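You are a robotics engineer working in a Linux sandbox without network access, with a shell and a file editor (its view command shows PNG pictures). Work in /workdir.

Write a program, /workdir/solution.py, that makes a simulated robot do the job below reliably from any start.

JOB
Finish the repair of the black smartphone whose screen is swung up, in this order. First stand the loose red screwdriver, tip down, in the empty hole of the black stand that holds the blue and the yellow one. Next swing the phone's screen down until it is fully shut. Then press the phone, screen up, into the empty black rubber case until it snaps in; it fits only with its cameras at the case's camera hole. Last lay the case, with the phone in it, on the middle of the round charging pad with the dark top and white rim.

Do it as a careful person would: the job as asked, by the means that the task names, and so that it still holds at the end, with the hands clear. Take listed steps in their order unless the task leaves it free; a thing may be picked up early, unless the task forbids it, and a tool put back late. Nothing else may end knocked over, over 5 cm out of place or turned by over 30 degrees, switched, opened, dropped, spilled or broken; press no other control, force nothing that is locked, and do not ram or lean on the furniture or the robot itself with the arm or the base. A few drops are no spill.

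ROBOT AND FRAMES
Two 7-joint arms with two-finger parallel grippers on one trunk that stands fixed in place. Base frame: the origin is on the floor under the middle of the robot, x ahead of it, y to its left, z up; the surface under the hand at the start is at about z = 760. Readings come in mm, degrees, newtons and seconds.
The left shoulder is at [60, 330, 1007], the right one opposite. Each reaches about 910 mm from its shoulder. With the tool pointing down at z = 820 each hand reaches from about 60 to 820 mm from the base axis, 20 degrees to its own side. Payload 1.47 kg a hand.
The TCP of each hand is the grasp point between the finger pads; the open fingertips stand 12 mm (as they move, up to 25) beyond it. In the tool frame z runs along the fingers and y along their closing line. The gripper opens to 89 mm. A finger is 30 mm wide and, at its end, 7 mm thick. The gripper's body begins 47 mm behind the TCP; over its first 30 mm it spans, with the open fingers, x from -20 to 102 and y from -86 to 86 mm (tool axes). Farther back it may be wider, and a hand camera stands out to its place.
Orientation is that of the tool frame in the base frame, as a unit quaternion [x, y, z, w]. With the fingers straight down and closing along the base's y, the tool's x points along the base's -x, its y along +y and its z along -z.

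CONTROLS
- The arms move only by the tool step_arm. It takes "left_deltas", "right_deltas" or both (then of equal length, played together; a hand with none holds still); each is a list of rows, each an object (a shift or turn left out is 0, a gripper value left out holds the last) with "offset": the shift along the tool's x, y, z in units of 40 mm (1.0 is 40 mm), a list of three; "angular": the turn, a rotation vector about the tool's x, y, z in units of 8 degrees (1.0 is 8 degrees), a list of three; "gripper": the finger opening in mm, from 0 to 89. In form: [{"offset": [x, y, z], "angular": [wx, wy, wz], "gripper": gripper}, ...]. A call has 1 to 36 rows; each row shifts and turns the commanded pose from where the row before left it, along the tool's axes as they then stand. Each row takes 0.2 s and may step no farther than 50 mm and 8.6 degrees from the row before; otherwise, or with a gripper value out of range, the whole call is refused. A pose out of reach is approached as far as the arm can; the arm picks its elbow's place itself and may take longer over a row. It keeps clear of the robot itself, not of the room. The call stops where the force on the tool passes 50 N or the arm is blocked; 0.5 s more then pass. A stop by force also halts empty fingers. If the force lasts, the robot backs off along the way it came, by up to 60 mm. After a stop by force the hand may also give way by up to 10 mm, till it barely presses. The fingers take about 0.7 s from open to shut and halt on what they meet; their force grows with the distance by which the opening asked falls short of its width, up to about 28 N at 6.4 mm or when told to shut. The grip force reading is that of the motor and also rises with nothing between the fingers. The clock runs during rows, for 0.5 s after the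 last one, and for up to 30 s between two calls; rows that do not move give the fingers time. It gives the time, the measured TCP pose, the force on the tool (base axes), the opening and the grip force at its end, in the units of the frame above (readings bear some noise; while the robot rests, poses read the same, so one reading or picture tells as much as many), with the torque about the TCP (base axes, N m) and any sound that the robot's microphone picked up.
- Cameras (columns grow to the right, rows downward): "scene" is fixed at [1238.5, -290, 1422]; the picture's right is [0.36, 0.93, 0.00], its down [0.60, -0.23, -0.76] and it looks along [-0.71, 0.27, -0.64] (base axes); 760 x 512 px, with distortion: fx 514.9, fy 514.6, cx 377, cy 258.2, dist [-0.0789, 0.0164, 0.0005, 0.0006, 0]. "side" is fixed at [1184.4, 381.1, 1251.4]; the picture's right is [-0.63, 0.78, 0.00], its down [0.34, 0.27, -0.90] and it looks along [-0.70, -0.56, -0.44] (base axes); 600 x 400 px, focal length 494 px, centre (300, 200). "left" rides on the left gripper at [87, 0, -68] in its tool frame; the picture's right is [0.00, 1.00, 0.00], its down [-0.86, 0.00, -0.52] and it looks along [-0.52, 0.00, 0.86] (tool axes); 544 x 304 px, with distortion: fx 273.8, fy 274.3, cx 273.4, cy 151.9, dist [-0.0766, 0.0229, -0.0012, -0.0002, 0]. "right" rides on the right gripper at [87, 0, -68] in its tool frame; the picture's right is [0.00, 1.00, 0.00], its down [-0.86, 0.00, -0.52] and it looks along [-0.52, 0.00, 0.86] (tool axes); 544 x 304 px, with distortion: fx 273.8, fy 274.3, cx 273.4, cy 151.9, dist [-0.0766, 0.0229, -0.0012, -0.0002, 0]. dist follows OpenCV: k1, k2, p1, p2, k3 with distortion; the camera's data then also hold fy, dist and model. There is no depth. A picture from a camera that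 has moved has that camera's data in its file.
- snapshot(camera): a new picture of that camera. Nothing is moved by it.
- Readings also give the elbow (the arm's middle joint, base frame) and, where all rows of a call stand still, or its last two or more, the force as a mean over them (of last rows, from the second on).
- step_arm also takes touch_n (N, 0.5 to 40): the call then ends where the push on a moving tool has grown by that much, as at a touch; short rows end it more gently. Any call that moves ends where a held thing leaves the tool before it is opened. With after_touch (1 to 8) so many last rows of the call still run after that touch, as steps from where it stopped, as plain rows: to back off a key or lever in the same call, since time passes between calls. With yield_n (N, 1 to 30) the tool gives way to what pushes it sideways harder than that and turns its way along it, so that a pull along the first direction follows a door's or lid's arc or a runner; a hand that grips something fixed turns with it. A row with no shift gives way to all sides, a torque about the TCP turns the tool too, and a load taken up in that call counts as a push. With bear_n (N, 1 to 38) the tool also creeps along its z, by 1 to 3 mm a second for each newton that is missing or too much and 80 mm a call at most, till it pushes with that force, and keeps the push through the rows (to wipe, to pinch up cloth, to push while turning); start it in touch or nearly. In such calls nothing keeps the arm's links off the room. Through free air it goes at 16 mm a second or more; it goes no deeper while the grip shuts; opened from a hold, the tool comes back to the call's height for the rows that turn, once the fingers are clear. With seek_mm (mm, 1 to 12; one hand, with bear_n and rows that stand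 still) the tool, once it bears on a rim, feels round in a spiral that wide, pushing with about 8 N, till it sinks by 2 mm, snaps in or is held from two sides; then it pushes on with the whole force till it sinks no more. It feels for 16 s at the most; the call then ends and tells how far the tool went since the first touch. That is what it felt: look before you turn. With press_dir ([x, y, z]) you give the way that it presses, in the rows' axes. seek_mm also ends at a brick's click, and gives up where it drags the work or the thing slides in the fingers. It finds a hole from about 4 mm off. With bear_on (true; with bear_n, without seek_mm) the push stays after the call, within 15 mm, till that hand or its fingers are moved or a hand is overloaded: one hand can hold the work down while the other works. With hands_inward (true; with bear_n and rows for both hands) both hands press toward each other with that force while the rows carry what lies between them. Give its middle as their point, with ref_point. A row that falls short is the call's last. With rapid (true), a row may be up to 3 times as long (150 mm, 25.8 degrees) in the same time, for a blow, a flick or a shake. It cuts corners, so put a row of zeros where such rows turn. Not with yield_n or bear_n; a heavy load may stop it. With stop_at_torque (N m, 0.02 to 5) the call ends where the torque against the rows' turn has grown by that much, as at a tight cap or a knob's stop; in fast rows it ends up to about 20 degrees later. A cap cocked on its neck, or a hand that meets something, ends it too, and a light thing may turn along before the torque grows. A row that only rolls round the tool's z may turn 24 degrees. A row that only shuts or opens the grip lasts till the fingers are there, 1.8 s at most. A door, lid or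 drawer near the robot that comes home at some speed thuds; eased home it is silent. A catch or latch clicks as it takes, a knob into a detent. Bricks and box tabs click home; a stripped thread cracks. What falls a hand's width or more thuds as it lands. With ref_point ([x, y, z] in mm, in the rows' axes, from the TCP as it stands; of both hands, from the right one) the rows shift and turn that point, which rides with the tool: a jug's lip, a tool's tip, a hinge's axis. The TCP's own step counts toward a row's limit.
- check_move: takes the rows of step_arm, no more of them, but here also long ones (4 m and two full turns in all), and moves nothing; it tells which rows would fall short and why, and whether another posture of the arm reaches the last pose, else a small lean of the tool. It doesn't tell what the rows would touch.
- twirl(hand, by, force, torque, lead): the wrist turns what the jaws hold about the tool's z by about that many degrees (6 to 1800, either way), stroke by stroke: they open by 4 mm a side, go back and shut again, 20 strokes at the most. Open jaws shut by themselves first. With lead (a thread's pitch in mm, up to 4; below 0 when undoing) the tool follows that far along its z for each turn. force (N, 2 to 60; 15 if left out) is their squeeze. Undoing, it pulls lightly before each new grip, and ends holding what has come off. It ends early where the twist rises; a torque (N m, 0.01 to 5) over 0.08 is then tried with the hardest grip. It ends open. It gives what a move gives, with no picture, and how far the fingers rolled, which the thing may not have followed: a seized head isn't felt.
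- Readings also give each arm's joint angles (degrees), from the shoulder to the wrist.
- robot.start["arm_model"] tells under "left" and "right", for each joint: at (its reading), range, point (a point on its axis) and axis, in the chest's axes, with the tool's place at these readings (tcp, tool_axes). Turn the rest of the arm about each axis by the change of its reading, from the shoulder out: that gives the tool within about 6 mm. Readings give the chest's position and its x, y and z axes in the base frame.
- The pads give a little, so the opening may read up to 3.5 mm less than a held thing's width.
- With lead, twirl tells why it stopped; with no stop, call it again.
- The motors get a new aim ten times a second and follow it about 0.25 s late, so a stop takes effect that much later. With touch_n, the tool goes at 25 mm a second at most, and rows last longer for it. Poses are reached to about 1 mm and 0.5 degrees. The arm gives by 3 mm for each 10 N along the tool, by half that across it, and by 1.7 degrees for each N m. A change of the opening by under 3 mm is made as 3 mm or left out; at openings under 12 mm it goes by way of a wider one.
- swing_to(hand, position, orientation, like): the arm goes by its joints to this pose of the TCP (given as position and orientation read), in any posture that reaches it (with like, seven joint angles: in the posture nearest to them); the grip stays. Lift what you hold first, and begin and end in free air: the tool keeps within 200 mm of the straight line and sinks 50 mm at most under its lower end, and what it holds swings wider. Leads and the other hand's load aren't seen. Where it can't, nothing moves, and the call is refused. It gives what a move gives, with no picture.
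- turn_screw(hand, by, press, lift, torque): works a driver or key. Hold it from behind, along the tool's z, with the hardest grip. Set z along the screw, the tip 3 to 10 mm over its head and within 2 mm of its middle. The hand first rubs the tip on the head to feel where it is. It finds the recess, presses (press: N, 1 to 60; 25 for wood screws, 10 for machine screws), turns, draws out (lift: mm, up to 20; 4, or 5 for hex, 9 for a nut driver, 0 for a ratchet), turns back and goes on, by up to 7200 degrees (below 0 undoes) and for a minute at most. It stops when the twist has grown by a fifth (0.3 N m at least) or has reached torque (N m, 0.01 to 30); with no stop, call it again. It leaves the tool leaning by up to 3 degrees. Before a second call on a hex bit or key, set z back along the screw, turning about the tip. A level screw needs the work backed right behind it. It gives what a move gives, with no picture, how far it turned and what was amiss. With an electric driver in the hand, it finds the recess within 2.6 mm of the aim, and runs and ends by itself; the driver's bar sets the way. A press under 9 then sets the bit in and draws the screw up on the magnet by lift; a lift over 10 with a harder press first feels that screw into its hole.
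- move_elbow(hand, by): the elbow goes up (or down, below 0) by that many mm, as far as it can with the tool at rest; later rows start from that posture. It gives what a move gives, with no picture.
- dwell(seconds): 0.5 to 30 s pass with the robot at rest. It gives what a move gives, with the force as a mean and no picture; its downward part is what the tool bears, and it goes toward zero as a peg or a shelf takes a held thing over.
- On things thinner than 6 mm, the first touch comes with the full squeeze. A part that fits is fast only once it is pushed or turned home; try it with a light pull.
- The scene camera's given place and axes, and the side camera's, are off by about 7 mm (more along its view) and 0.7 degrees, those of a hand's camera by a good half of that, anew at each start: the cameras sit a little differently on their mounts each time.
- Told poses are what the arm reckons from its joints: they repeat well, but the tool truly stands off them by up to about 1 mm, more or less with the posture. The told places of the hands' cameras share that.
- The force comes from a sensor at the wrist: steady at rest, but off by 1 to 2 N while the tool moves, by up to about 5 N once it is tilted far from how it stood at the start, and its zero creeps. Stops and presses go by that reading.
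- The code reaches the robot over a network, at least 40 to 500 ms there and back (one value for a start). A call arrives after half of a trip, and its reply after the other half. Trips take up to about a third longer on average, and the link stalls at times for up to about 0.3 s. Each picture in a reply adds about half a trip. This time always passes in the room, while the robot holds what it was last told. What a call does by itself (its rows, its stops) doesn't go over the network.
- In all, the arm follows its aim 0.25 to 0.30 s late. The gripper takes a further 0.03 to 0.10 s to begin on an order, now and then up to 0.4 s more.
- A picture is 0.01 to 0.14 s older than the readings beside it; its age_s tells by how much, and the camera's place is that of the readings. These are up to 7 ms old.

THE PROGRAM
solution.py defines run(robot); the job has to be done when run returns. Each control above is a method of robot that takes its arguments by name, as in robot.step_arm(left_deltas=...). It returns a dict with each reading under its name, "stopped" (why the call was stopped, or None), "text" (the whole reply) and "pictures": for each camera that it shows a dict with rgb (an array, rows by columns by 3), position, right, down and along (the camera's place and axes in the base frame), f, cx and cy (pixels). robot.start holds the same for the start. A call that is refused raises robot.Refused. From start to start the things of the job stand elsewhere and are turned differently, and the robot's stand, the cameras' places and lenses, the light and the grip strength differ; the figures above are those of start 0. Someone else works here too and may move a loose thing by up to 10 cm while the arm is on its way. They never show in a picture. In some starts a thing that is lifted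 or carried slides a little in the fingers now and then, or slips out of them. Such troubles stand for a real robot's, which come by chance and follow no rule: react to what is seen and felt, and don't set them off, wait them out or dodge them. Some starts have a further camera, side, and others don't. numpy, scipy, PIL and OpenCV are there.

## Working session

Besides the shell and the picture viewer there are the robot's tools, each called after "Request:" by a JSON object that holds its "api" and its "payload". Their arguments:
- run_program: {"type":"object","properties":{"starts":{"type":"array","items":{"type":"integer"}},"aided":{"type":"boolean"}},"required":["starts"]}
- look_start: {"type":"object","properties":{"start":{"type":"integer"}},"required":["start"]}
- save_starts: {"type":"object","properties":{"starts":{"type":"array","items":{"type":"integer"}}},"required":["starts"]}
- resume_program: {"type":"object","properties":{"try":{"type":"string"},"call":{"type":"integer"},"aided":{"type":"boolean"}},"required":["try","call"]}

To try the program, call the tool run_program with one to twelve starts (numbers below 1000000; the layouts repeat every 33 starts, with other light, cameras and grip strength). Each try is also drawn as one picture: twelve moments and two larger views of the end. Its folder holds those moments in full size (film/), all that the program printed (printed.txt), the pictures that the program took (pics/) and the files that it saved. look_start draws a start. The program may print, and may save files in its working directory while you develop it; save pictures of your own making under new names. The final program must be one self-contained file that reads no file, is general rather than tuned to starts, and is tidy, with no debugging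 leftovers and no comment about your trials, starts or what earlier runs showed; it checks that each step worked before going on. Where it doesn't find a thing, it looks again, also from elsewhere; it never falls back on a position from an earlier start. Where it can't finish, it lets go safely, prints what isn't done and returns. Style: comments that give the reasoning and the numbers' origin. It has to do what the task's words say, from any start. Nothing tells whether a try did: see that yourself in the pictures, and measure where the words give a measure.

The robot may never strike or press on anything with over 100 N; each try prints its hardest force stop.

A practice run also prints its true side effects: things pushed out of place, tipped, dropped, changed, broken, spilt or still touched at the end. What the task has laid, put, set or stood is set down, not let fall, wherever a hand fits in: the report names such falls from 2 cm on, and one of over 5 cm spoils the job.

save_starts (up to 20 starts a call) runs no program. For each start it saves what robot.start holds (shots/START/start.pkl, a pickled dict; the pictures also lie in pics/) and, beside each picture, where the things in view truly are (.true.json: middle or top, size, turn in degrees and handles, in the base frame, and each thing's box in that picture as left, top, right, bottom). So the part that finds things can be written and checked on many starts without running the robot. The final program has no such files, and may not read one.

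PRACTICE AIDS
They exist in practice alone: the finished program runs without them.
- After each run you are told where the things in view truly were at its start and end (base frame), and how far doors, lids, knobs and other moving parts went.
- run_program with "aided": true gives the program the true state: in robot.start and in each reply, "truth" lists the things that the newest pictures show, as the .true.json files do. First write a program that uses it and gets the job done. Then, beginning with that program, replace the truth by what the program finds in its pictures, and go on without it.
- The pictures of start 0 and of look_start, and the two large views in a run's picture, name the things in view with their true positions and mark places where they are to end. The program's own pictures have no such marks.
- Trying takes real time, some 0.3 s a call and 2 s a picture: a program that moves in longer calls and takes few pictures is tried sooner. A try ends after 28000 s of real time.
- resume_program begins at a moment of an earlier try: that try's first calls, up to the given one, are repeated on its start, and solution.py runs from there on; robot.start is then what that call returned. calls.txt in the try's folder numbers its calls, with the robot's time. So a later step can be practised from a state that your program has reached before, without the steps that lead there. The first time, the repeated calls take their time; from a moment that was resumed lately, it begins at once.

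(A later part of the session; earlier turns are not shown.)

```bash
cd /workdir && cat fin/a.py
```

```text
"""Finish the phone repair: screwdriver into its stand, screen shut, phone into its case, case onto the pad.

All looking is done with the two hand cameras. They can be taken close to a thing, and their mounting error can be
worked out from overlapping pictures of the bench, which brings the aim to about a millimetre. What that leaves open
(heights, the way into a hole, whether a catch took) is felt with the wrist sensor or heard.

Each step begins by looking at how things stand and ends by checking its result. So when a thing was moved, slipped
out of the fingers or can't be reached, the hands let go safely and the step simply begins again.

Units are mm, degrees and newtons. Places are in the base frame unless a comment names another. The robot's figures
come from its description; the things' figures are their own sizes, never their places.
"""

import collections
import copy
import itertools

import cv2
import numpy as np
from scipy import ndimage
from scipy.optimize import least_squares
from scipy.sparse.csgraph import connected_components
from scipy.spatial.distance import cdist
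from scipy.spatial.transform import Rotation

UP = np.array([0.0, 0.0, 1.0])
SIDE = {"left": 1, "right": -1}  # the sign of y on each arm's side
TABLE = 760.0  # the bench top, as given

# TCP heights for free travel. The tallest things about the work are the screwdrivers in their stand (114 mm),
# swing_to may sink by 50 mm, and the fingertips stand up to 25 mm beyond the TCP. A hand that changes posture may
# also swing its body downward, which stands out by 102 mm.
CRUISE = TABLE + 195
HIGH = TABLE + 300


class Trouble(Exception):
    """A step can't go on as planned."""


# ----------------------------------------------------------------------------------------------------------------------
# Geometry
# ----------------------------------------------------------------------------------------------------------------------

def unit(vector):
    return np.asarray(vector, float) / np.linalg.norm(vector)


def spin(vector):
    """The matrix of a rotation vector in degrees."""
    return Rotation.from_rotvec(vector, degrees=True).as_matrix()


def turn(axis, degrees):
    return spin(unit(axis) * degrees)


def tipping(direction, goal):
    """The small rotation that takes one unit vector to another near it."""
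    return Rotation.from_rotvec(np.cross(direction, goal)).as_matrix()


def heading(degrees):
    return np.array([np.cos(np.radians(degrees)), np.sin(np.radians(degrees)), 0.0])


def bearing(vector):
    return float(np.degrees(np.arctan2(vector[1], vector[0])))


def wrap(degrees):
    return (degrees + 180) % 360 - 180


def apart(a, b):
    """The distance of two points as seen from above."""
    return float(np.linalg.norm(np.subtract(a[:2], b[:2])))


def ramp(value, low, high):
    """0 at low, 1 at high: a threshold that doesn't hang on the exact value."""
    return np.clip((value - low) / (high - low), 0, 1)


def grid(centre, half, step, z):
    """Level points round a centre, as an array of x by y by 3."""
    x, y = (np.arange(-h, h + step / 2, step) + c for c, h in zip(centre, np.broadcast_to(half, 2)))
    return np.stack(np.meshgrid(x, y, [z], indexing="ij"), -1)[:, :, 0]


class Pose:
    """A place p with axes R. pose * other chains two poses; pose + shift moves one along the base's axes."""

    def __init__(self, p, R):
        self.p, self.R = np.array(p, float), R

    @property
    def yaw(self):
        return bearing(self.R[:, 0])

    @property
    def tilt(self):
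        return np.degrees(np.arccos(min(abs(self.R[2, 2]), 1)))

    def point(self, local):
        return self.p + np.asarray(local, float) @ self.R.T

    def local(self, points):
        return (np.asarray(points, float) - self.p) @ self.R

    def twist_to(self, other):
        """The rotation vector that leads to the other pose, in this one's axes."""
        return Rotation.from_matrix(self.R.T @ other.R).as_rotvec(degrees=True)

    def __mul__(self, other):
        return Pose(self.point(other.p), self.R @ other.R)

    def __add__(self, shift):
        return Pose(self.p + shift, self.R)

    def inverse(self):
        return Pose(-self.p @ self.R, self.R.T)

    def at_height(self, z):
        return self + (z - self.p[2]) * UP

    def at_least(self, z):
        return self.at_height(max(z, self.p[2]))

    def level(self, z=TABLE):
        """A thing's pose as it would lie flat at that height."""
        return Pose(self.p, turn(UP, self.yaw)).at_height(z)


class Box:
    """A rectangle with rounded corners in a thing's own x-y plane."""

    def __init__(self, x0, x1, y0, y1, radius=0.0):
        self.middle = np.array([x0 + x1, y0 + y1]) / 2
        self.core = np.abs([x1 - x0, y1 - y0]) / 2 - radius
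        self.radius = radius

    def distance(self, points):
        """How far the points lie outside the border; negative inside."""
        beyond = np.abs(points[..., :2] - self.middle) - self.core
        return np.linalg.norm(np.maximum(beyond, 0), axis=-1) + np.minimum(beyond.max(-1), 0) - self.radius

    def rim(self, low, high, inward=False):
        """The border as edges (see there), about one in 2.6 mm."""
        angles = np.arange(7.5, 360, 15) if self.core.any() else np.arange(2.5, 360, 5)
        normals = [heading(angle)[:2] for angle in angles]
        spots = [np.sign(normal) * self.core + normal * self.radius for normal in normals]
        for axis, side in itertools.product((0, 1), (-1, 1)):
            normal, along = np.eye(2)[axis] * side, np.eye(2)[1 - axis]
            for share in np.linspace(-1, 1, int(self.core[1 - axis] / 1.3)):
                normals.append(normal)
                spots.append(normal * (self.core + self.radius) + along * self.core * share)
        return edges(np.array(spots) + self.middle, np.array(normals) * (-1 if inward else 1), low, high)


def edges(spots, normals, low, high):
    """Points of an outline as rows of x, y, low, high and the normal, which points to the brighter side.

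    There are two heights because a wall is outlined by its foot where it faces the camera, elsewhere by its top.
    """
    return np.c_[spots, np.broadcast_to(low, len(spots)), np.broadcast_to(high, len(spots)), normals]


# ----------------------------------------------------------------------------------------------------------------------
# The hands
# ----------------------------------------------------------------------------------------------------------------------

# A hand seen along its fingers, in tool axes: the open fingers' knuckles, and the body with the camera.
HAND_OUTLINE = [Box(-22, 22, -88, 88, 10), Box(-40, 112, -42, 42, 20)]

# The last joint ends at 175 degrees; the arm can make up for some 40 more by moving its elbow.
WRIST_LIMIT = 215

OUT_OF_REACH = "out of reach"  # a reply has these words in a key where a row fell short, which ends the call


def tool(yaw, pitch=0.0):
    """The axes of a hand that points down with its camera's side toward yaw, the fingers pitched to that side."""
    return turn(UP, yaw) @ np.diag([1.0, -1.0, -1.0]) @ turn([0, 1, 0], pitch)


def fingertip(opening):
    """How far the fingertips stand beyond the TCP. They move on an arc, from 12 mm when open to 25 nearly shut."""
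    return float(np.interp(opening, [0, 12, 30, 50, 72, 80, 89], [23.8, 24.8, 24.5, 22.4, 17.6, 15.2, 11.6]))


def swing_and_roll(a, b):
    """The turn from pose a to pose b, split into the swing of the z axis (a rotation vector) and a roll about it."""
    axis = np.cross(a.R[:, 2], b.R[:, 2])
    sine = np.linalg.norm(axis)
    swing = axis / (sine + 1e-12) * np.degrees(np.arctan2(sine, a.R[:, 2] @ b.R[:, 2]))
    return swing, bearing(((spin(swing) @ a.R).T @ b.R)[:, 0])


def path(start, poses, laps, step, angle):
    """Straight lines through the poses, cut to that step and angle. A lap of 1 or -1 rolls the long way round."""
    line = [start]
    for b, lap in zip(poses, laps or [0] * len(poses)):
        a = line[-1]
        swing, roll = swing_and_roll(a, b)
        roll += 360 * lap
        count = int(max(np.linalg.norm(b.p - a.p) / step, np.hypot(np.linalg.norm(swing), roll) / angle)) + 1
        line += [Pose(a.p + (b.p - a.p) * t, spin(swing * t) @ a.R @ turn(UP, roll * t))
                 for t in np.arange(1, count + 1) / count]
    return line


def row(shift, twist):
    """A row of step_arm, whose units are 40 mm and 8 degrees."""
    return {"offset": (shift / 40).tolist(), "angular": (twist / 8).tolist()}


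def rows_along(line):
    return [row(a.local(b.p), a.twist_to(b)) for a, b in zip(line, line[1:])]


class Hand:
    """One arm with its gripper and camera. The newest readings and the sounds heard are shared by both hands."""

    def __init__(self, robot, name, readings, sounds):
        self.robot, self.name, self.readings, self.sounds = robot, name, readings, sounds
        self.shoulder = np.array([60.0, 330.0 * SIDE[name], 1007.0])
        picture = robot.start["pictures"][name]
        axes = np.transpose([picture[axis] for axis in ("right", "down", "along")])
        self.camera = self.pose.inverse() * Pose(picture["position"], axes)  # in the tool frame
        self.calibration = Calibration(self.camera)
        self.load = None  # the model of what the fingers hold
        self.load_pose = None  # its pose in the tool frame
        self.load_width = 0.0
        self.trail = []  # the poses passed since the grasp

    # Readings

    def read(self, key):
        return np.array(self.readings[f"{self.name}_{key}"], float)

    @property
    def pose(self):
        return Pose(self.read("position"), Rotation.from_quat(self.read("orientation")).as_matrix())

    @property
    def opening(self):
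        return float(self.read("grip_width"))

    def take(self, reply):
        """Keep a reply's readings and sounds, and tell why the call was stopped, if it was."""
        self.readings.update(reply)
        if reply.get("heard"):
            self.sounds.append(str(reply["heard"]))
        return reply.get("stopped") or (OUT_OF_REACH if any(OUT_OF_REACH in key for key in reply) else None)

    def heard(self, word):
        return any(word in sound for sound in self.sounds)

    # Reach

    def wrist_ways(self, poses, wrist):
        """The ways for the last joint to get through the poses, best first, as (worst angle, last angle, laps).

        That joint's angle is about the hand's yaw against the arm's direction. Only real turns, made well above
        the things on the bench, may go the long way round, and only where that gains 20 degrees near the limit.
        """
        ways = [(abs(wrist), wrist, [])]
        for a, b in zip(poses, poses[1:]):
            change = swing_and_roll(a, b)[1] + wrap(bearing(b.p - self.shoulder) - bearing(a.p - self.shoulder))
            free = np.linalg.norm(a.twist_to(b)) > 10 and min(a.p[2], b.p[2]) > TABLE + 150
            turns = [(lap, change + 360 * lap) for lap in ((0, -1, 1) if free else (0,))]
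            ways = [(max(worst, abs(angle + by), 100) + 20 * abs(lap), angle + by, laps + [lap])
                    for worst, angle, laps in ways for lap, by in turns]
        return sorted(ways)

    def strain(self, poses):
        """How awkward the poses are for this arm; infinite where they are surely beyond it.

        The wrist lies some 200 mm behind the TCP. The arm is at ease with it 300 to 650 mm out from the shoulder
        and fully stretched before 780.
        """
        reaches = [apart(pose.p - 200 * pose.R[:, 2], self.shoulder) for pose in poses]
        near, far = min(reaches), max(reaches)
        wrist = self.wrist_ways(poses, wrap(bearing(poses[0].p - self.shoulder) - poses[0].yaw))[0][0]
        if far > 780 or wrist > WRIST_LIMIT:
            return np.inf
        return far / 200 + max(far - 650, 0) / 10 + max(300 - near, 0) / 25 + max(wrist - 150, 0) / 5

    def plan(self, poses, step=400, angle=60):
        """The laps with which the arm gets through the poses from where it stands, or None. Nothing moves.

        Where the wrist is nearly straight, a verdict holds only for the very rows that are played. A check takes
        36 rows, so given the move's own step and angle, its first 30 are checked as they are and the rest in six.
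        """
        wrist = -SIDE[self.name] * self.read("joint angles")[6]
        for worst, _, laps in self.wrist_ways([self.pose, *poses], wrist)[:3]:
            if worst >= WRIST_LIMIT:
                break
            line = path(self.pose, poses, laps, step, angle)
            if len(line) > 37:
                line[30:] = [line[round(index)] for index in np.linspace(30, len(line) - 1, 7)]
            try:
                verdict = self.robot.check_move(**{f"{self.name}_deltas": rows_along(line)})
            except self.robot.Refused:
                continue
            if not any("short" in key for key in verdict):
                return laps
        return None

    # Moving

    def send(self, rows, **options):
        """Play rows, 36 to a call, and tell why they were stopped, if they were."""
        for first in range(0, len(rows), 36):
            stopped = self.take(self.robot.step_arm(**{f"{self.name}_deltas": rows[first:first + 36]}, **options))
            if stopped:
                return stopped
        return None

    def move(self, poses, laps=None, step=45, angle=8, **options):
        """Move through the poses, unchecked. The step sets the speed; a row may be 50 mm and 8.6 degrees long."""
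        line = path(self.pose, poses, laps, step, angle)
        stopped = self.send(rows_along(line), **options)
        now = self.pose
        reached = np.argmin([np.linalg.norm([now.local(pose.p), now.twist_to(pose)]) for pose in line])
        self.trail += [now] if options else [*line[1:reached], now]  # a touch is a straight line in many tiny rows
        return stopped

    def go(self, *poses, laps=None, step=45, angle=8):
        """Move through the poses and check that the hand, with its load, has arrived."""
        stopped = self.move(poses, laps, step, angle)
        self.check_load()
        if stopped and "held thing" not in stopped:
            raise Trouble(f"the {self.name} arm's move ended early ({stopped})")
        if 3 < np.linalg.norm(self.pose.p - poses[-1].p) < 15:
            self.move(poses[-1:])
        if np.linalg.norm(self.pose.p - poses[-1].p) > 5:
            raise Trouble(f"the {self.name} arm fell short")

    def rise(self, height):
        """Go straight up to that height; a second time if a lasting force stopped the first."""
        for _ in range(2):
            if self.pose.p[2] < height - 5:
                self.move([self.pose.at_height(height)])

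    def swing(self, goal):
        """Go by the joints to a place over the goal, in the plain elbow-up posture. False if that can't be done."""
        plain = abs(self.read("joint angles")[4]) < 75 and self.pose.R[2, 2] < -0.8
        height = CRUISE if plain else HIGH
        self.rise(height)
        goal, outward, side = goal.at_least(height), bearing(goal.p - self.shoulder), SIDE[self.name]
        posture = [-side * outward, 10, 0, 110, 0, 60, -side * wrap(outward - goal.yaw)]
        try:
            return not self.take(self.robot.swing_to(hand=self.name, position=goal.p.tolist(), like=posture,
                                                     orientation=Rotation.from_matrix(goal.R).as_quat().tolist()))
        except self.robot.Refused:
            return False

    def travel(self, goal, *then):
        """Go to the goal from above, provided that the arm can go on from there through the other poses."""
        if not self.swing(goal):
            return False
        if then or np.linalg.norm(self.pose.p - goal.p) > 5:
            if not self.plan([goal, *then]):
                return False
            self.go(goal)
        return True

    def park(self):
        """Wait high up on the arm's own side, out of the other arm's way and view."""
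        spot = Pose([350, 450 * SIDE[self.name], HIGH + 30], tool(0))
        if np.linalg.norm(self.pose.p - spot.p) > 20:
            self.swing(spot)

    def settle(self, goal):
        """Work off the millimetre by which a move may miss, 60 % at a time so as not to overshoot."""
        for _ in range(4):
            now = self.pose
            if apart(goal.p, now.p) < 0.25 and np.linalg.norm(now.twist_to(goal)) < 0.2:
                break
            self.send([row(0.6 * now.local(goal.p), 0.6 * now.twist_to(goal))])

    def touch(self, goal, force=3.0, step=2.0):
        """Creep toward the goal; True if something was met. The force lies just over the sensor's 2 N error."""
        stopped = self.move([goal], step=step, angle=2, touch_n=force)
        self.check_load()
        if stopped == OUT_OF_REACH:
            raise Trouble(f"the {self.name} arm fell short")
        return bool(stopped)

    def press_until(self, sound):
        """Press ever harder till the sound is heard, then lift off. Catches and push fits take up to 35 N."""
        for force in (12, 24, 32, 38):
            if not self.heard(sound):
                self.send([{}] * 6, bear_n=force)
        note('pressed', None, None, self.pose.p[2] - fingertip(self.opening) - TABLE, self.sounds, self.read('force'))
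        self.rise(self.pose.p[2] + 30)
        return self.heard(sound)

    # Holding

    @property
    def holds(self):
        """Whether the load is still there; without it the fingers shut further."""
        return self.load is not None and abs(self.opening - self.load_width) < 4

    @property
    def held(self):
        """The load's pose in the base frame."""
        return self.pose * self.load_pose

    def placing(self, pose):
        """The tool's pose that puts the load at this one."""
        return pose * self.load_pose.inverse()

    def check_load(self):
        if self.load and not self.holds:
            raise Trouble(f"the {self.load.name} slipped out of the fingers")

    def set_opening(self, opening):
        self.load = None
        self.send([{"gripper": opening}])

    def grasp(self, model, pose):
        """Shut the fingers on a thing at that pose. The pads give, so the opening may read 3.5 mm under its width."""
        before = self.opening
        self.set_opening(0)
        width = self.opening
        if not model.width - 4 < width < model.width + 2:
            self.set_opening(min(before, 89))
            raise Trouble(f"the fingers shut to {width:.0f} mm, not on the {model.name}")
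        self.load, self.load_width, self.load_pose = model, width, self.pose.inverse() * pose
        self.trail = [self.pose]

    def release(self):
        """Open only as far as clears the load: there is little room, and a rod may come to lean in its hole."""
        self.set_opening(min(self.opening + (14 if self.opening < 30 else 7), 89))

    def put_back(self):
        """Lower the load onto the place where it was taken, by the way it came, which is known to be free."""
        origin = self.trail[0]
        self.go(*[pose.at_least(origin.p[2] + 12) for pose in reversed(self.trail)])
        self.touch(origin + -2 * UP)

    # Looking

    def look(self, past_load=True):
        reply = self.robot.snapshot(camera=self.name)
        self.take(reply)
        view = View(reply["pictures"][self.name], self)
        return view.without(self.held.point(self.load.hull)) if self.load and past_load else view

    def look_at(self, point, yaw, pitch):
        """A view from cruising height with the point in its middle, or None if the arm doesn't get there."""
        R = tool(yaw, pitch)
        along, camera = R @ self.camera.R[:, 2], R @ self.camera.p
        if not self.travel(Pose(point - camera + along * (CRUISE + camera[2] - point[2]) / along[2], R)):
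            return None
        if self.opening < 80:
            self.set_opening(89)  # shut fingers stand in the middle of the picture
        return self.look()

    def calibrate(self, views):
        """Improve the camera's mounting with further views. Beyond 18, the many pairs only cost time."""
        if len(self.calibration.flats) < 18:
            self.camera = self.calibration.refine([view for view in views if view.hand is self])


# ----------------------------------------------------------------------------------------------------------------------
# Pictures
# ----------------------------------------------------------------------------------------------------------------------

class View:
    """A hand camera's picture. It keeps the tool's pose, not the camera's, and so gains from later calibration."""

    def __init__(self, picture, hand):
        self.rgb = np.asarray(picture["rgb"], np.float32)
        self.focal = np.array([picture["f"], picture.get("fy", picture["f"])])
        self.centre = np.array([picture["cx"], picture["cy"]])
        self.dist = picture.get("dist", [0] * 5)
        self.hand, self.tool_pose = hand, hand.pose
        self.clear = np.ones(self.rgb.shape[:2], np.uint8)  # 0 where something is known to be in the way

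        # A finger is 30 mm wide, 7 thick at its end and thicker toward the knuckle; 2 mm are added all round.
        profile = ((-2, 2), (9, 2), (-2, -45), (13, -18), (26, -45))
        for side in (-1, 1):
            self.hide(hand.pose.point([(x, side * (hand.opening / 2 + y), fingertip(hand.opening) + z)
                                       for x in (-17, 17) for y, z in profile]))

    def hide(self, corners):
        cv2.fillConvexPoly(self.clear, cv2.convexHull(self.pixels(corners).round().astype(np.int32)), 0)

    def without(self, corners):
        """The same view with the body between these corners, if any, masked out."""
        view = copy.copy(self)
        if corners is not None:
            view.clear = self.clear.copy()
            view.hide(corners)
        return view

    @property
    def camera(self):
        return self.tool_pose * self.hand.camera

    def pixels(self, points):
        """Project with OpenCV's lens model. Points far outside are clamped, or the model would fold them back in."""
        local = self.camera.local(points)
        depth = np.maximum(local[..., 2], 1.0)
        x, y = np.clip(local[..., 0] / depth, -1.4, 1.4), np.clip(local[..., 1] / depth, -1.4, 1.4)
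        k1, k2, p1, p2, k3 = self.dist
        r2 = x * x + y * y
        radial = 1 + r2 * (k1 + r2 * (k2 + r2 * k3))
        bent = np.stack([x * radial + 2 * p1 * x * y + p2 * (r2 + 2 * x * x),
                         y * radial + 2 * p2 * x * y + p1 * (r2 + 2 * y * y)], -1)
        return bent * self.focal + self.centre

    def colours(self, points, image=None):
        """What the picture, or an image made from it, shows at a 2-D array of points, and which of them it sees."""
        pixels = self.pixels(points).astype(np.float32)
        image = self.rgb if image is None else image
        return (cv2.remap(image, pixels, None, cv2.INTER_LINEAR, borderMode=cv2.BORDER_REPLICATE),
                cv2.remap(self.clear[:-1, :-1], pixels, None, cv2.INTER_NEAREST) > 0)


Flat = collections.namedtuple("Flat", "tool camera image seen")


class Calibration:
    """Works out how a camera truly sits on its hand.

    Pictures are projected onto the bench top, where they look alike, and corners are tracked from one to another.
    With the right mounting the two rays to such a corner meet, and they do so a little over the bench top.
    """

    STEP = 1.3  # about a pixel from 350 mm away
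    PLANE = grid((480, 0), (420, 850), STEP, TABLE + 4)  # all that the arms reach
    SPREAD = np.array([4, 4, 4, 0.4, 0.4, 0.4])  # the stated error of the mounting

    def __init__(self, told):
        self.told, self.flats, self.matches = told, [], []

    def flatten(self, view):
        """The view's fine detail on the plane, free of its brightness and shading."""
        colour, seen = view.colours(self.PLANE)
        grey = np.log(colour.sum(2) + 40)
        grey -= cv2.GaussianBlur(grey, None, 5)
        seen &= np.linalg.norm(self.PLANE - view.camera.p, axis=2) < 600
        return Flat(view.tool_pose, view.camera, np.clip(128 + 150 * grey, 0, 255).astype(np.uint8),
                    cv2.erode(seen.astype(np.uint8), np.ones((17, 17))))

    def match(self, a, b):
        """Keep the rays to those corners that can be tracked from a to b and back to where they were."""
        here = cv2.goodFeaturesToTrack(a.image, 200, 0.05, 8, mask=a.seen & b.seen, blockSize=7)
        if here is None or np.linalg.norm(a.camera.p - b.camera.p) < 40:
            return
        there = cv2.calcOpticalFlowPyrLK(a.image, b.image, here, None, winSize=(15, 15), maxLevel=2)[0]
        back = cv2.calcOpticalFlowPyrLK(b.image, a.image, there, None, winSize=(15, 15), maxLevel=2)[0]
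        good = (np.linalg.norm(back - here, axis=2)[:, 0] < 0.3) & (np.linalg.norm(there - here, axis=2)[:, 0] < 15)
        rays = [flat.camera.local(self.PLANE[0, 0] + self.STEP * np.c_[spots[good, 0, ::-1], np.zeros(good.sum())])
                for flat, spots in ((a, here), (b, there))]
        self.matches.append((a.tool, b.tool, *rays))

    def mounting(self, error):
        return self.told * Pose(error[:3], spin(error[3:]))

    def misses(self, error):
        """By how much the rays miss each other and, weakly, the middle height of the flat things on the bench."""
        camera, gaps = self.mounting(error), [0.5 * error / self.SPREAD]
        for tool_a, tool_b, ray_a, ray_b in self.matches:
            a, b = tool_a * camera, tool_b * camera
            ray_a, ray_b, base = ray_a @ a.R.T, ray_b @ b.R.T, b.p - a.p
            across = np.cross(ray_a, ray_b)
            size = np.linalg.norm(across, axis=1)
            height = a.p[2] + ray_a[:, 2] * (np.cross(base, ray_b) * across).sum(1) / size ** 2 - TABLE
            gaps += [across @ base / size, (height - 7) * 0.07]
        return np.concatenate(gaps)

    def refine(self, views):
        """Add views and return the best mounting. False matches are shed from 2 mm on, then from 0.5."""
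        for flat in map(self.flatten, views):
            for earlier in self.flats:
                self.match(earlier, flat)
            self.flats.append(flat)
        error = np.zeros(6)
        for scale in (2.0, 0.5):
            error = least_squares(self.misses, error, loss="cauchy", f_scale=scale, x_scale=self.SPREAD, ftol=1e-5).x
        return self.mounting(error)


def top_view(views, plane):
    """The plane as seen from above, and where it is seen at all.

    Each spot takes the median of the views, so that a glare or a tall thing in one of them is outvoted. Steep and
    near views weigh most.
    """
    colours, weights = [], []
    for view in views:
        colour, seen = view.colours(plane)
        ray = view.camera.p - plane
        reach = np.linalg.norm(ray, axis=2)
        colours.append(colour)
        weights.append(seen * (ray[..., 2] / reach) ** 4 / reach + 1e-12)
    colours, weights = np.array(colours), np.array(weights)
    order = np.argsort(colours.sum(3), axis=0)
    below = np.cumsum(np.take_along_axis(weights, order, 0), axis=0)
    middle = np.take_along_axis(order, (below < below[-1] / 2).sum(0, keepdims=True), 0)
    return np.take_along_axis(colours, middle[..., None], 0)[0], below[-1] > 1e-8


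# Tones say, on the 0 to 255 scale of RGB, how much of a quality a colour has. Shades grade that from 0 to 1, on wide
# ramps and mostly by ratios, since the cameras' brightness and colour cast vary.

def brightness(rgb):
    return rgb.max(-1)


def whiteness(rgb):
    return rgb.min(-1)


def unblackness(rgb):
    """Brightness plus saturation, which sets a dark green or brown mat apart from a black thing on it."""
    return 2 * rgb.max(-1) - rgb.min(-1)


def redness(rgb):
    """About zero for grey, orange and brown, whose green lies midway between their red and their blue."""
    return rgb[..., 0] - 2 * rgb[..., 1] + rgb[..., 2]


def dark(rgb):
    return ramp(np.log(unblackness(rgb) + 1), np.log(125), np.log(48))


def light(rgb):
    return ramp(np.log(whiteness(rgb) + 1), np.log(45), np.log(190))


def red(rgb):
    return ramp(redness(rgb) / (rgb[..., 0] + rgb[..., 1] + 20), 0.1, 0.4) * (rgb[..., 0] > rgb[..., 2])


def blue(rgb):
    return ramp((rgb[..., 2] - rgb[..., :2].max(-1)) / (rgb[..., 2] + rgb[..., 1] + 20), 0.1, 0.25)


def yellow(rgb):
    return ramp((rgb[..., :2].min(-1) - rgb[..., 2]) / (rgb[..., 2] + rgb[..., 1] + 20), 0.38, 0.55)


def green(rgb):
    return ramp(rgb[..., 1] - np.maximum(rgb[..., 0], rgb[..., 2]), 25, 50)
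```

```bash
cd /workdir && cat fin/b.py
```

```text
# ----------------------------------------------------------------------------------------------------------------------
# What the things look like
# ----------------------------------------------------------------------------------------------------------------------

# At that height, a shade is stronger in the band "more" than in the band "less". Bands are distances from the box's
# border; "full" is the contrast that counts as a perfect answer.
Test = collections.namedtuple("Test", "shade height box more less full", defaults=[1])
INSIDE, AROUND = (-99, -1), (2, 8)


class Model:
    """A thing's looks in its own frame, which has its origin under the thing's middle and x along its length.

    tests find it among the clutter. Its outline, across which the tone rises, then gives its exact pose. enough is
    the rating from which it counts as found, well under that of a clear view. After period degrees it looks the
    same again. tall is a box and the height up to which the thing hides its own outline there. size is given for
    what is picked up.
    """

    def __init__(self, name, tests, outline, tone, enough=0.0, period=360, tall=None, size=(0, 0, 0)):
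        self.name, self.tests, self.outline, self.tone = name, tests, outline, tone
        self.enough, self.period, self.tall = enough, period, tall
        self.width, self.thickness = size[1:]
        self.hull = np.array(list(itertools.product((-1, 1), (-1, 1), (0, 2)))) * size / 2


# The case is 152 x 78 x 10 mm, with its camera hole toward +x. The hole shows the bench, which tells the empty case
# from the other black slabs about, and its two ends apart.
CASE_BOX, CASE_HOLE = Box(-76, 76, -39, 39, 14), Box(42, 67, -33, -7.5, 6)
CASE = Model(
    "case",
    [Test(dark, 5, CASE_BOX, (-12, -2), AROUND), Test(dark, 5, CASE_BOX, INSIDE, AROUND),
     Test(dark, 2, CASE_HOLE, (1.5, 6), (-99, -3))],
    np.r_[CASE_BOX.rim(1.5, 9), CASE_HOLE.rim(0.5, 1.3, inward=True)], unblackness, enough=0.2)
CASED_PHONE = Model(
    "phone in its case", CASE.tests[:2], CASE_BOX.rim(1.5, 9), unblackness,
    enough=0.28, period=180, size=(152, 78, 10))

# The phone is 146 x 72 x 8 mm, with its cameras toward +x and the screen hinged along its -y side. While it is open,
# its bright frame and three metal plates inside show which end is which; once it is shut, that has to be remembered.
PHONE_BOX = Box(-73, 73, -36, 36, 11.5)
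PLATES = [Box(-66, -51, 4, 29), Box(-38, -25, -29, -13), Box(46, 69, -29, -4)]
OPEN_PHONE = Model(
    "open phone",
    [*(Test(light, 5, plate, INSIDE, (1, 4)) for plate in PLATES),
     Test(light, 5, PHONE_BOX, (-2, 0.5), AROUND), Test(dark, 5, PHONE_BOX, (-7, -3), (-1.5, 0.5))],
    np.concatenate([plate.rim(5, 5, inward=True) for plate in PLATES] + [Box(-71, 71, -34, 34, 10).rim(6, 6)]),
    brightness, enough=0.1, tall=(Box(-73, 73, -46, -35), 80))
SHUT_PHONE = Model(
    "shut phone", [Test(dark, 5, PHONE_BOX, (-12, -3), AROUND), Test(dark, 5, PHONE_BOX, INSIDE, AROUND)],
    PHONE_BOX.rim(7, 7), unblackness, enough=0.28, period=180, size=(146, 72, 8))


def handle_outline():
    """The two sides of the screwdriver's waisted handle, and its two ends."""
    along = np.arange(-22, 54, 2.5)
    radius = np.interp(along, [-23, 0, 15, 38, 55], [6, 6, 5, 5, 5.8])
    sides = [edges(np.c_[along, side * radius], np.tile([0, side], (len(along), 1)), 6, 6) for side in (-1, 1)]
    ends = [edges(np.c_[[x] * 5, np.linspace(-1, 1, 5)], np.tile([np.sign(x), 0], (5, 1)), 6 - end, 6 + end)
            for x, end in ((-33, 2.5), (55, 5))]
    return np.concatenate(sides + ends)


# The screwdriver is 110 mm long: a bright blade of 22 mm toward -x and a red handle 12 mm thick. Both ends of the
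# handle are tested by themselves so that a shorter red thing doesn't pass.
DRIVER_TIP = np.array([-55.0, 0.0, 6.0])
DRIVER = Model(
    "red screwdriver",
    [Test(red, 6, Box(-33, 55, -5.5, 5.5, 2), INSIDE, AROUND), Test(red, 6, Box(35, 55, -5, 5), INSIDE, AROUND),
     Test(red, 6, Box(-33, -13, -5, 5), INSIDE, AROUND), Test(light, 6, Box(-54, -35, -2.5, 2.5), INSIDE, (1, 5))],
    handle_outline(), lambda rgb: -redness(rgb), enough=0.24, size=(110, 12, 12))

# The stand is a plate of 90 x 44 x 4 mm with three tubes, 14 mm wide inside and 42 high. The blue and the yellow
# handle rise from them, but cover only a few hundredths of the area over the tubes.
STAND_BOX = Box(-45, 45, -22, 22, 5)
SOCKETS = np.array([[-28.5, 0, 0], [0, 0, 0], [28.5, 0, 0]])
STAND = Model(
    "screwdriver stand",
    [Test(dark, 4, STAND_BOX, INSIDE, AROUND), Test(dark, 4, STAND_BOX, (-5, -1), (1, 5)),
     *(Test(colour, 80, Box(-36, 36, -8, 8, 8), (-99, 0), (30, 40), 0.03) for colour in (blue, yellow))],
    STAND_BOX.rim(0.5, 4), unblackness, enough=0.2, period=180, tall=(Box(-40, 40, -11.5, 11.5), 41))

# The pad is 10 mm high, with a dark top 79 mm across in a white rim of 90. Only that rim shows beside the case.
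PAD_HEIGHT = 10
PAD_TOP = Box(-39.5, 39.5, -39.5, 39.5, 39.5)
PAD = Model(
    "charging pad", [Test(light, PAD_HEIGHT, PAD_TOP, (1, 6), less) for less in ((-8, -2), (-35, -8), (10, 16))],
    PAD_TOP.rim(PAD_HEIGHT, PAD_HEIGHT), whiteness, enough=0.16, period=1)
PAD_RIM = Model("charging pad", [], Box(-45, 45, -45, 45, 45).rim(3, 9), lambda rgb: -whiteness(rgb), period=1)


# ----------------------------------------------------------------------------------------------------------------------
# Finding things
# ----------------------------------------------------------------------------------------------------------------------

# How freely a fit may move a pose: along x, y, z, about them, and by how many pixels blur may swell the outline.
LYING = np.array([20, 20, 0.02, 0.02, 0.02, 20, 1])
PROPPED = np.array([20, 20, 10, 5, 5, 20, 0.5])  # with one end on something


def contrast(test, shades, distance, step):
    """A test's answer, from 0.01 to 1, at every spot of a map of (shade, seen). Bands hardly seen give none."""
    means, shares = [], []
    for inner, outer in (test.more, test.less):
        band = ramp(distance - inner, -step / 2, step / 2) - ramp(distance - outer, -step / 2, step / 2)
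        sums = cv2.filter2D(shades, -1, (band / band.sum()).astype(np.float32))
        means.append(sums[..., 0] / np.maximum(sums[..., 1], 1e-3))
        shares.append(sums[..., 1])
    return np.clip((means[0] - means[1]) * ramp(np.minimum(*shares), 0, 0.4) / test.full, 0.01, 1)


def search(model, views, centre, half, step=2.0, count=3, yaws=None):
    """Slide and turn the model over the top view and return the best few (score, pose), well apart.

    The score is the tests' geometric mean, so that every one of them has to answer.
    """
    plane = grid(centre, np.add(half, 90), step, centre[2])  # no model reaches further than 90 mm from its middle
    spots = grid((0, 0), step * (88 // step), step, 0)
    tops = {height: top_view(views, plane + height * UP) for height in {test.height for test in model.tests}}
    maps = []
    for test in model.tests:
        colour, seen = tops[test.height]
        maps.append(np.dstack([test.shade(colour) * seen, seen]).astype(np.float32))
    yaws = np.arange(0, model.period, 4) if yaws is None else yaws
    scores = [np.prod([contrast(test, shades, test.box.distance(spots @ turn(UP, yaw)), step)
                       for test, shades in zip(model.tests, maps)], axis=0) for yaw in yaws]
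    best, which = np.max(scores, 0) ** (1 / len(maps)), np.argmax(scores, 0)
    best[(np.abs(plane[..., :2] - centre[:2]) > half).any(-1)] = -1
    found = []
    for _ in range(count):
        at = np.unravel_index(best.argmax(), best.shape)
        found.append((float(best[at]), Pose(plane[at], turn(UP, yaws[which[at]]))))
        best[np.linalg.norm(plane - plane[at], axis=2) < np.min(half) / 4] = -1
    return found


def measure_edges(model, view, tone, pose, reach, swell):
    """Look for the outline within that reach of where the pose puts it.

    For each of its points in view this gives how a change of the pose shifts it (columns as in LYING), how far off
    the edge lies, and by how much the tone rises there from pixel to pixel.
    """
    spots, low, high = model.outline[:, :2], model.outline[:, 2], model.outline[:, 3]
    normals = np.c_[model.outline[:, 4:], np.zeros(len(spots))]
    eye = pose.local(view.camera.p)
    facing = ((eye[:2] - spots) * normals[:, :2]).sum(1) > 0
    points = np.c_[spots, np.where(facing, low, high)]
    ray = points - eye
    pixel = np.linalg.norm(ray, axis=1) / view.focal[0]

    # The edge is the steepest rise along the normal, the nearer the better; the middle of its upper half places it.
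    offsets = np.linspace(-reach, reach, 41)
    lines = points[:, None] + normals[:, None] * (offsets + swell * pixel[:, None])[..., None]
    values, seen = view.colours(pose.point(lines), tone)
    slope = ndimage.gaussian_filter1d(values, 2.0, axis=1, order=1, mode="nearest") / (offsets[1] - offsets[0])
    peak = (slope * (1 - 0.5 * (offsets / reach) ** 2)).argmax(1)
    steepest = slope[np.arange(len(peak)), peak]
    weight = np.maximum(slope - 0.5 * steepest[:, None], 1e-9) * (np.abs(np.arange(41) - peak[:, None]) <= 10)

    use = seen.all(1)
    if model.tall:
        box, top = model.tall
        climb = np.linspace(0, 1, 12)[:, None] * (top - points[:, 2]) / ray[:, 2]
        use &= (points[:, 2] > top) | (box.distance(points + climb[..., None] * ray) > 0).all(0)
    pull = normals - np.outer((normals * ray).sum(1) / ray[:, 2], UP)  # seen at a slant, a rise looks like a shift
    effects = np.c_[pull, np.radians(np.cross(points, pull)), pixel]
    return effects[use], (weight @ offsets / weight.sum(1))[use], (steepest * pixel)[use]


def fit(model, views, pose, slack=LYING, reaches=(5, 3, 1.5, 1.5)):
    """Move the pose till the outline lies on the edges in the views, looking less far each time.

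    Returns the pose and its support: the share of the outline with a sharp edge within 0.8 mm, about a pixel.
    """
    tones = [model.tone(cv2.GaussianBlur(view.rgb, None, 0.7)) for view in views]
    moved = np.zeros(7)
    for reach in reaches:
        measures = [measure_edges(model, view, tone, pose, reach, moved[6]) for view, tone in zip(views, tones)]
        effects, gaps, rises = map(np.concatenate, zip(*measures))
        sharp = ramp(rises, 2, 8)  # grain alone makes a rise of about 2
        change = np.zeros(7)
        for _ in range(6):  # least squares, weighted anew so that the edges of other things drop out
            weighted = effects.T * (sharp / (1 + ((gaps - effects @ change) / (reach / 4)) ** 2))
            change = np.linalg.solve(weighted @ effects + np.diag(slack ** -2.0), weighted @ gaps - moved / slack ** 2)
        moved += change
        pose = pose * Pose(change[:3], spin(change[3:6]))
    return pose, float(np.sum(sharp * (np.abs(gaps - effects @ change) < 0.8)) / max(len(gaps), 20))


def same_way_round(model, pose, before):
    """Of a symmetric thing's two poses, the one nearer to how it lay before."""
    flipped = model.period == 180 and abs(wrap(pose.yaw - before.yaw)) > 90
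    return Pose(pose.p, pose.R @ turn(UP, 180 * flipped))


def recognise(model, views, near):
    """The thing's best pose within 115 mm of a guess (it may have been moved by 100), and a rating from 0 to 1."""
    candidates = search(model, views, near.p, 115, count=2)
    if model is DRIVER:
        # It is so thin that the views don't agree on it at the wrong height, and it may lie on the clutter.
        for lift in (8, 16):
            candidates += search(model, views, near.at_height(TABLE + lift).p, 115, count=1)
    elif model.width:
        # Next to another black thing the tests answer weakly, so the guess and its surroundings get a fit as well.
        candidates += search(model, views, near.p + 6 * UP, 45, yaws=near.yaw + np.arange(-28, 29, 4))
        candidates.append((0.25, near))
    results = []
    for score, rough in candidates:
        rough = same_way_round(model, rough, near)
        pose, support = fit(model, views, rough.at_height(TABLE if model is DRIVER else near.p[2]))
        if model.width:
            propped, better = fit(model, views, rough.at_least(TABLE + 7), PROPPED, (8, 5, 3, 1.5, 1.5))
            if better > support + 0.04 and TABLE - 5 < propped.p[2] < TABLE + 30:
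                pose, support = propped, better
        # The edge of any long red thing supports the handle's outline, so its tests have to be clear by themselves.
        doubtful = model is DRIVER and score <= 0.45
        results.append((pose, 0.0 if doubtful else score * support ** 2))
    note('recognise', model, max(results, key=lambda result: result[1])[0], len(views), max(r[1] for r in results))
    return max(results, key=lambda result: result[1])


class Bench:
    """The two hands, and what is known about the things so far."""

    # Where the left hand looks from in a survey, as x, y, z over HIGH, yaw and pitch; the right hand mirrors it.
    # The views overlap from different sides, as the calibration needs. Later surveys are shifted and turned.
    OUTLOOKS = ((310, 330, 0, -130, -10), (420, 220, 25, -90, 0), (490, 200, 25, -15, 25), (400, 200, 25, 20, 10),
                (440, 200, -40, 90, 0))
    SHIFTS = ((0, 0, 0), (60, -70, 35), (-40, 80, -35))

    def __init__(self, robot):
        readings, sounds = dict(robot.start), []
        self.hands = [Hand(robot, name, readings, sounds) for name in SIDE]
        self.first_views = [View(robot.start["pictures"][hand.name], hand) for hand in self.hands]
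        self.surveys = []  # the views of each survey
        self.close_views = []  # those of the last close look
        self.poses = {}  # where each model was last seen or left
        self.attempt = 0  # how often the present step has been begun before
        self.rods = None  # the stand's three feet and the tops of the three screwdrivers in it
        self.bare_spot = None  # a pose at which the screwdriver could be gripped
        self.ways = None  # onto the pad
        self.way = None  # the one taken, with its hold
        self.untidy = None  # points where things of unknown height stand about the pad

    def make_room(self, hand):
        for other in self.hands:
            if other is not hand:
                other.park()

    def hands_near(self, point):
        return sorted(self.hands, key=lambda hand: apart(point, hand.shoulder))

    def survey(self):
        """Look over all that the arms reach, and calibrate the cameras on it."""
        views = [] if self.surveys else list(self.first_views)
        shift_x, shift_y, twist = self.SHIFTS[len(self.surveys) % len(self.SHIFTS)]
        for hand in self.hands:
            if self.surveys:
                self.make_room(hand)
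            side = SIDE[hand.name]
            for x, y, z, yaw, pitch in self.OUTLOOKS:
                if hand.travel(Pose([x + shift_x, (y + shift_y) * side, HIGH + z], tool((yaw + twist) * side, pitch))):
                    views.append(hand.look())
            hand.calibrate(views)
            hand.park()
        self.surveys.append(views)
        return views

    def look_closely(self, point, twist):
        """Two views of a point by one camera, if possible from sides 120 degrees apart, so that errors cancel."""
        for hand in self.hands_near(point):
            self.make_room(hand)
            outward, views = bearing(point - hand.shoulder) + twist, []
            nearer = 1 if wrap(hand.pose.yaw - outward) > 0 else -1
            for yaw, pitch in ((60, 20), (-60, 20), (0, 10), (130, 0), (-130, 0)):
                view = hand.look_at(point, outward + nearer * yaw, pitch)
                views += [view] if view else []
                if len(views) == 2:
                    hand.calibrate(views)
                    return views
        return []

    def inspect(self, model, guess, hidden=None, twist=0):
        """Look closely at a guess and return the thing's pose, or None. hidden are the corners of a look-alike."""
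        before = self.poses.get(model)
        for _ in range(2):
            self.close_views = self.look_closely(guess.p, twist)
            if not self.close_views:
                return None
            pose, rating = recognise(model, [view.without(hidden) for view in self.close_views], guess)
            expected = before and apart(pose.p, before.p) < 25 and abs(wrap(pose.yaw - before.yaw)) < 15
            if rating < model.enough * (0.6 if expected else 1):  # where it is expected, less evidence will do
                return None
            if apart(pose.p, guess.p) < 40:
                break
            guess = pose  # seen near the pictures' border: look again, straight at it
        self.poses[model] = same_way_round(model, pose, before or pose)
        return self.poses[model]

    def guesses(self, model, hidden):
        """Places worth a close look: where the thing just was, then the best in old surveys, then in new ones."""
        known = self.poses.get(model)
        if known:
            yield from (known, known)  # the second look comes from other sides
            centre, half, surveys = known.at_height(TABLE).p, 200, []
        else:
            centre, half, surveys = np.array([540, 0, TABLE]), (300, 700), list(self.surveys)
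        fresh = (self.survey() for _ in range(min(2, 6 - len(self.surveys))))  # two at a time, six in all
        for views in itertools.chain(surveys, fresh):
            views = [view.without(hidden) for view in views]
            ranked = []
            for score, pose in search(model, views, centre, half, 2.5, count=8):
                views.sort(key=lambda view: (not view.colours([[pose.p]])[1].all(), apart(view.camera.p, pose.p)))
                ranked.append((score * fit(model, views[:3], pose)[1] ** 2, pose))
                note('guess', model, pose, round(score, 2), round(ranked[-1][0], 2))
            ranked.sort(key=lambda entry: -entry[0])
            least = max(model.enough / 3, ranked[0][0] / 2)  # from afar a thing rates lower
            yield from (pose for rating, pose in ranked
                        if rating > least and (not known or apart(pose.p, centre) < half))

    def find(self, model, hidden=None):
        for guess, twist in zip(self.guesses(model, hidden), itertools.cycle((0, 35, -35))):
            pose = self.inspect(model, guess, hidden, twist)
            if pose:
                return pose
        raise Trouble(f"the {model.name} is nowhere to be seen")

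    def choose(self, options):
        """Take a hand to the first pose of the cheapest (cost, option, poses) that an arm can go through.

        Returns the hand and the option. Repeated attempts begin further down among the nearly as cheap ones, so
        as not to fail in the same way again.
        """
        ranked = [(cost + hand.strain(poses), hand, option, poses)
                  for cost, option, poses in options for hand in self.hands]
        ranked = sorted((entry for entry in ranked if entry[0] < np.inf), key=lambda entry: entry[0])[:24]
        skip = self.attempt // 2 % max(sum(entry[0] < ranked[0][0] + 8 for entry in ranked), 1)
        for _, hand, option, poses in ranked[skip:] + ranked[:skip]:
            self.make_room(hand)
            note('choose', None, None, hand.name, _)
            if hand.travel(*poses):
                return hand, option
        raise Trouble("neither arm reaches")

    def close_in(self, hand, model, hover, hidden=None):
        """Measure a thing again from the hand's hover(pose) over it, where the picture is finest.

        This also shows whether somebody has moved it while the arm was on its way.
        """
        for _ in range(3):
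            before = self.poses[model]
            pose, support = fit(model, [hand.look().without(hidden)], before)
            note('close_in', model, pose, round(support, 2))
            if support < 0.5 or apart(pose.p, before.p) > 6:
                raise Trouble(f"the {model.name} is not where it was")
            self.poses[model] = pose
            if apart(pose.p, before.p) < 2.5:
                return pose
            hand.go(hover(pose))
        raise Trouble(f"the {model.name} doesn't lie still")
```

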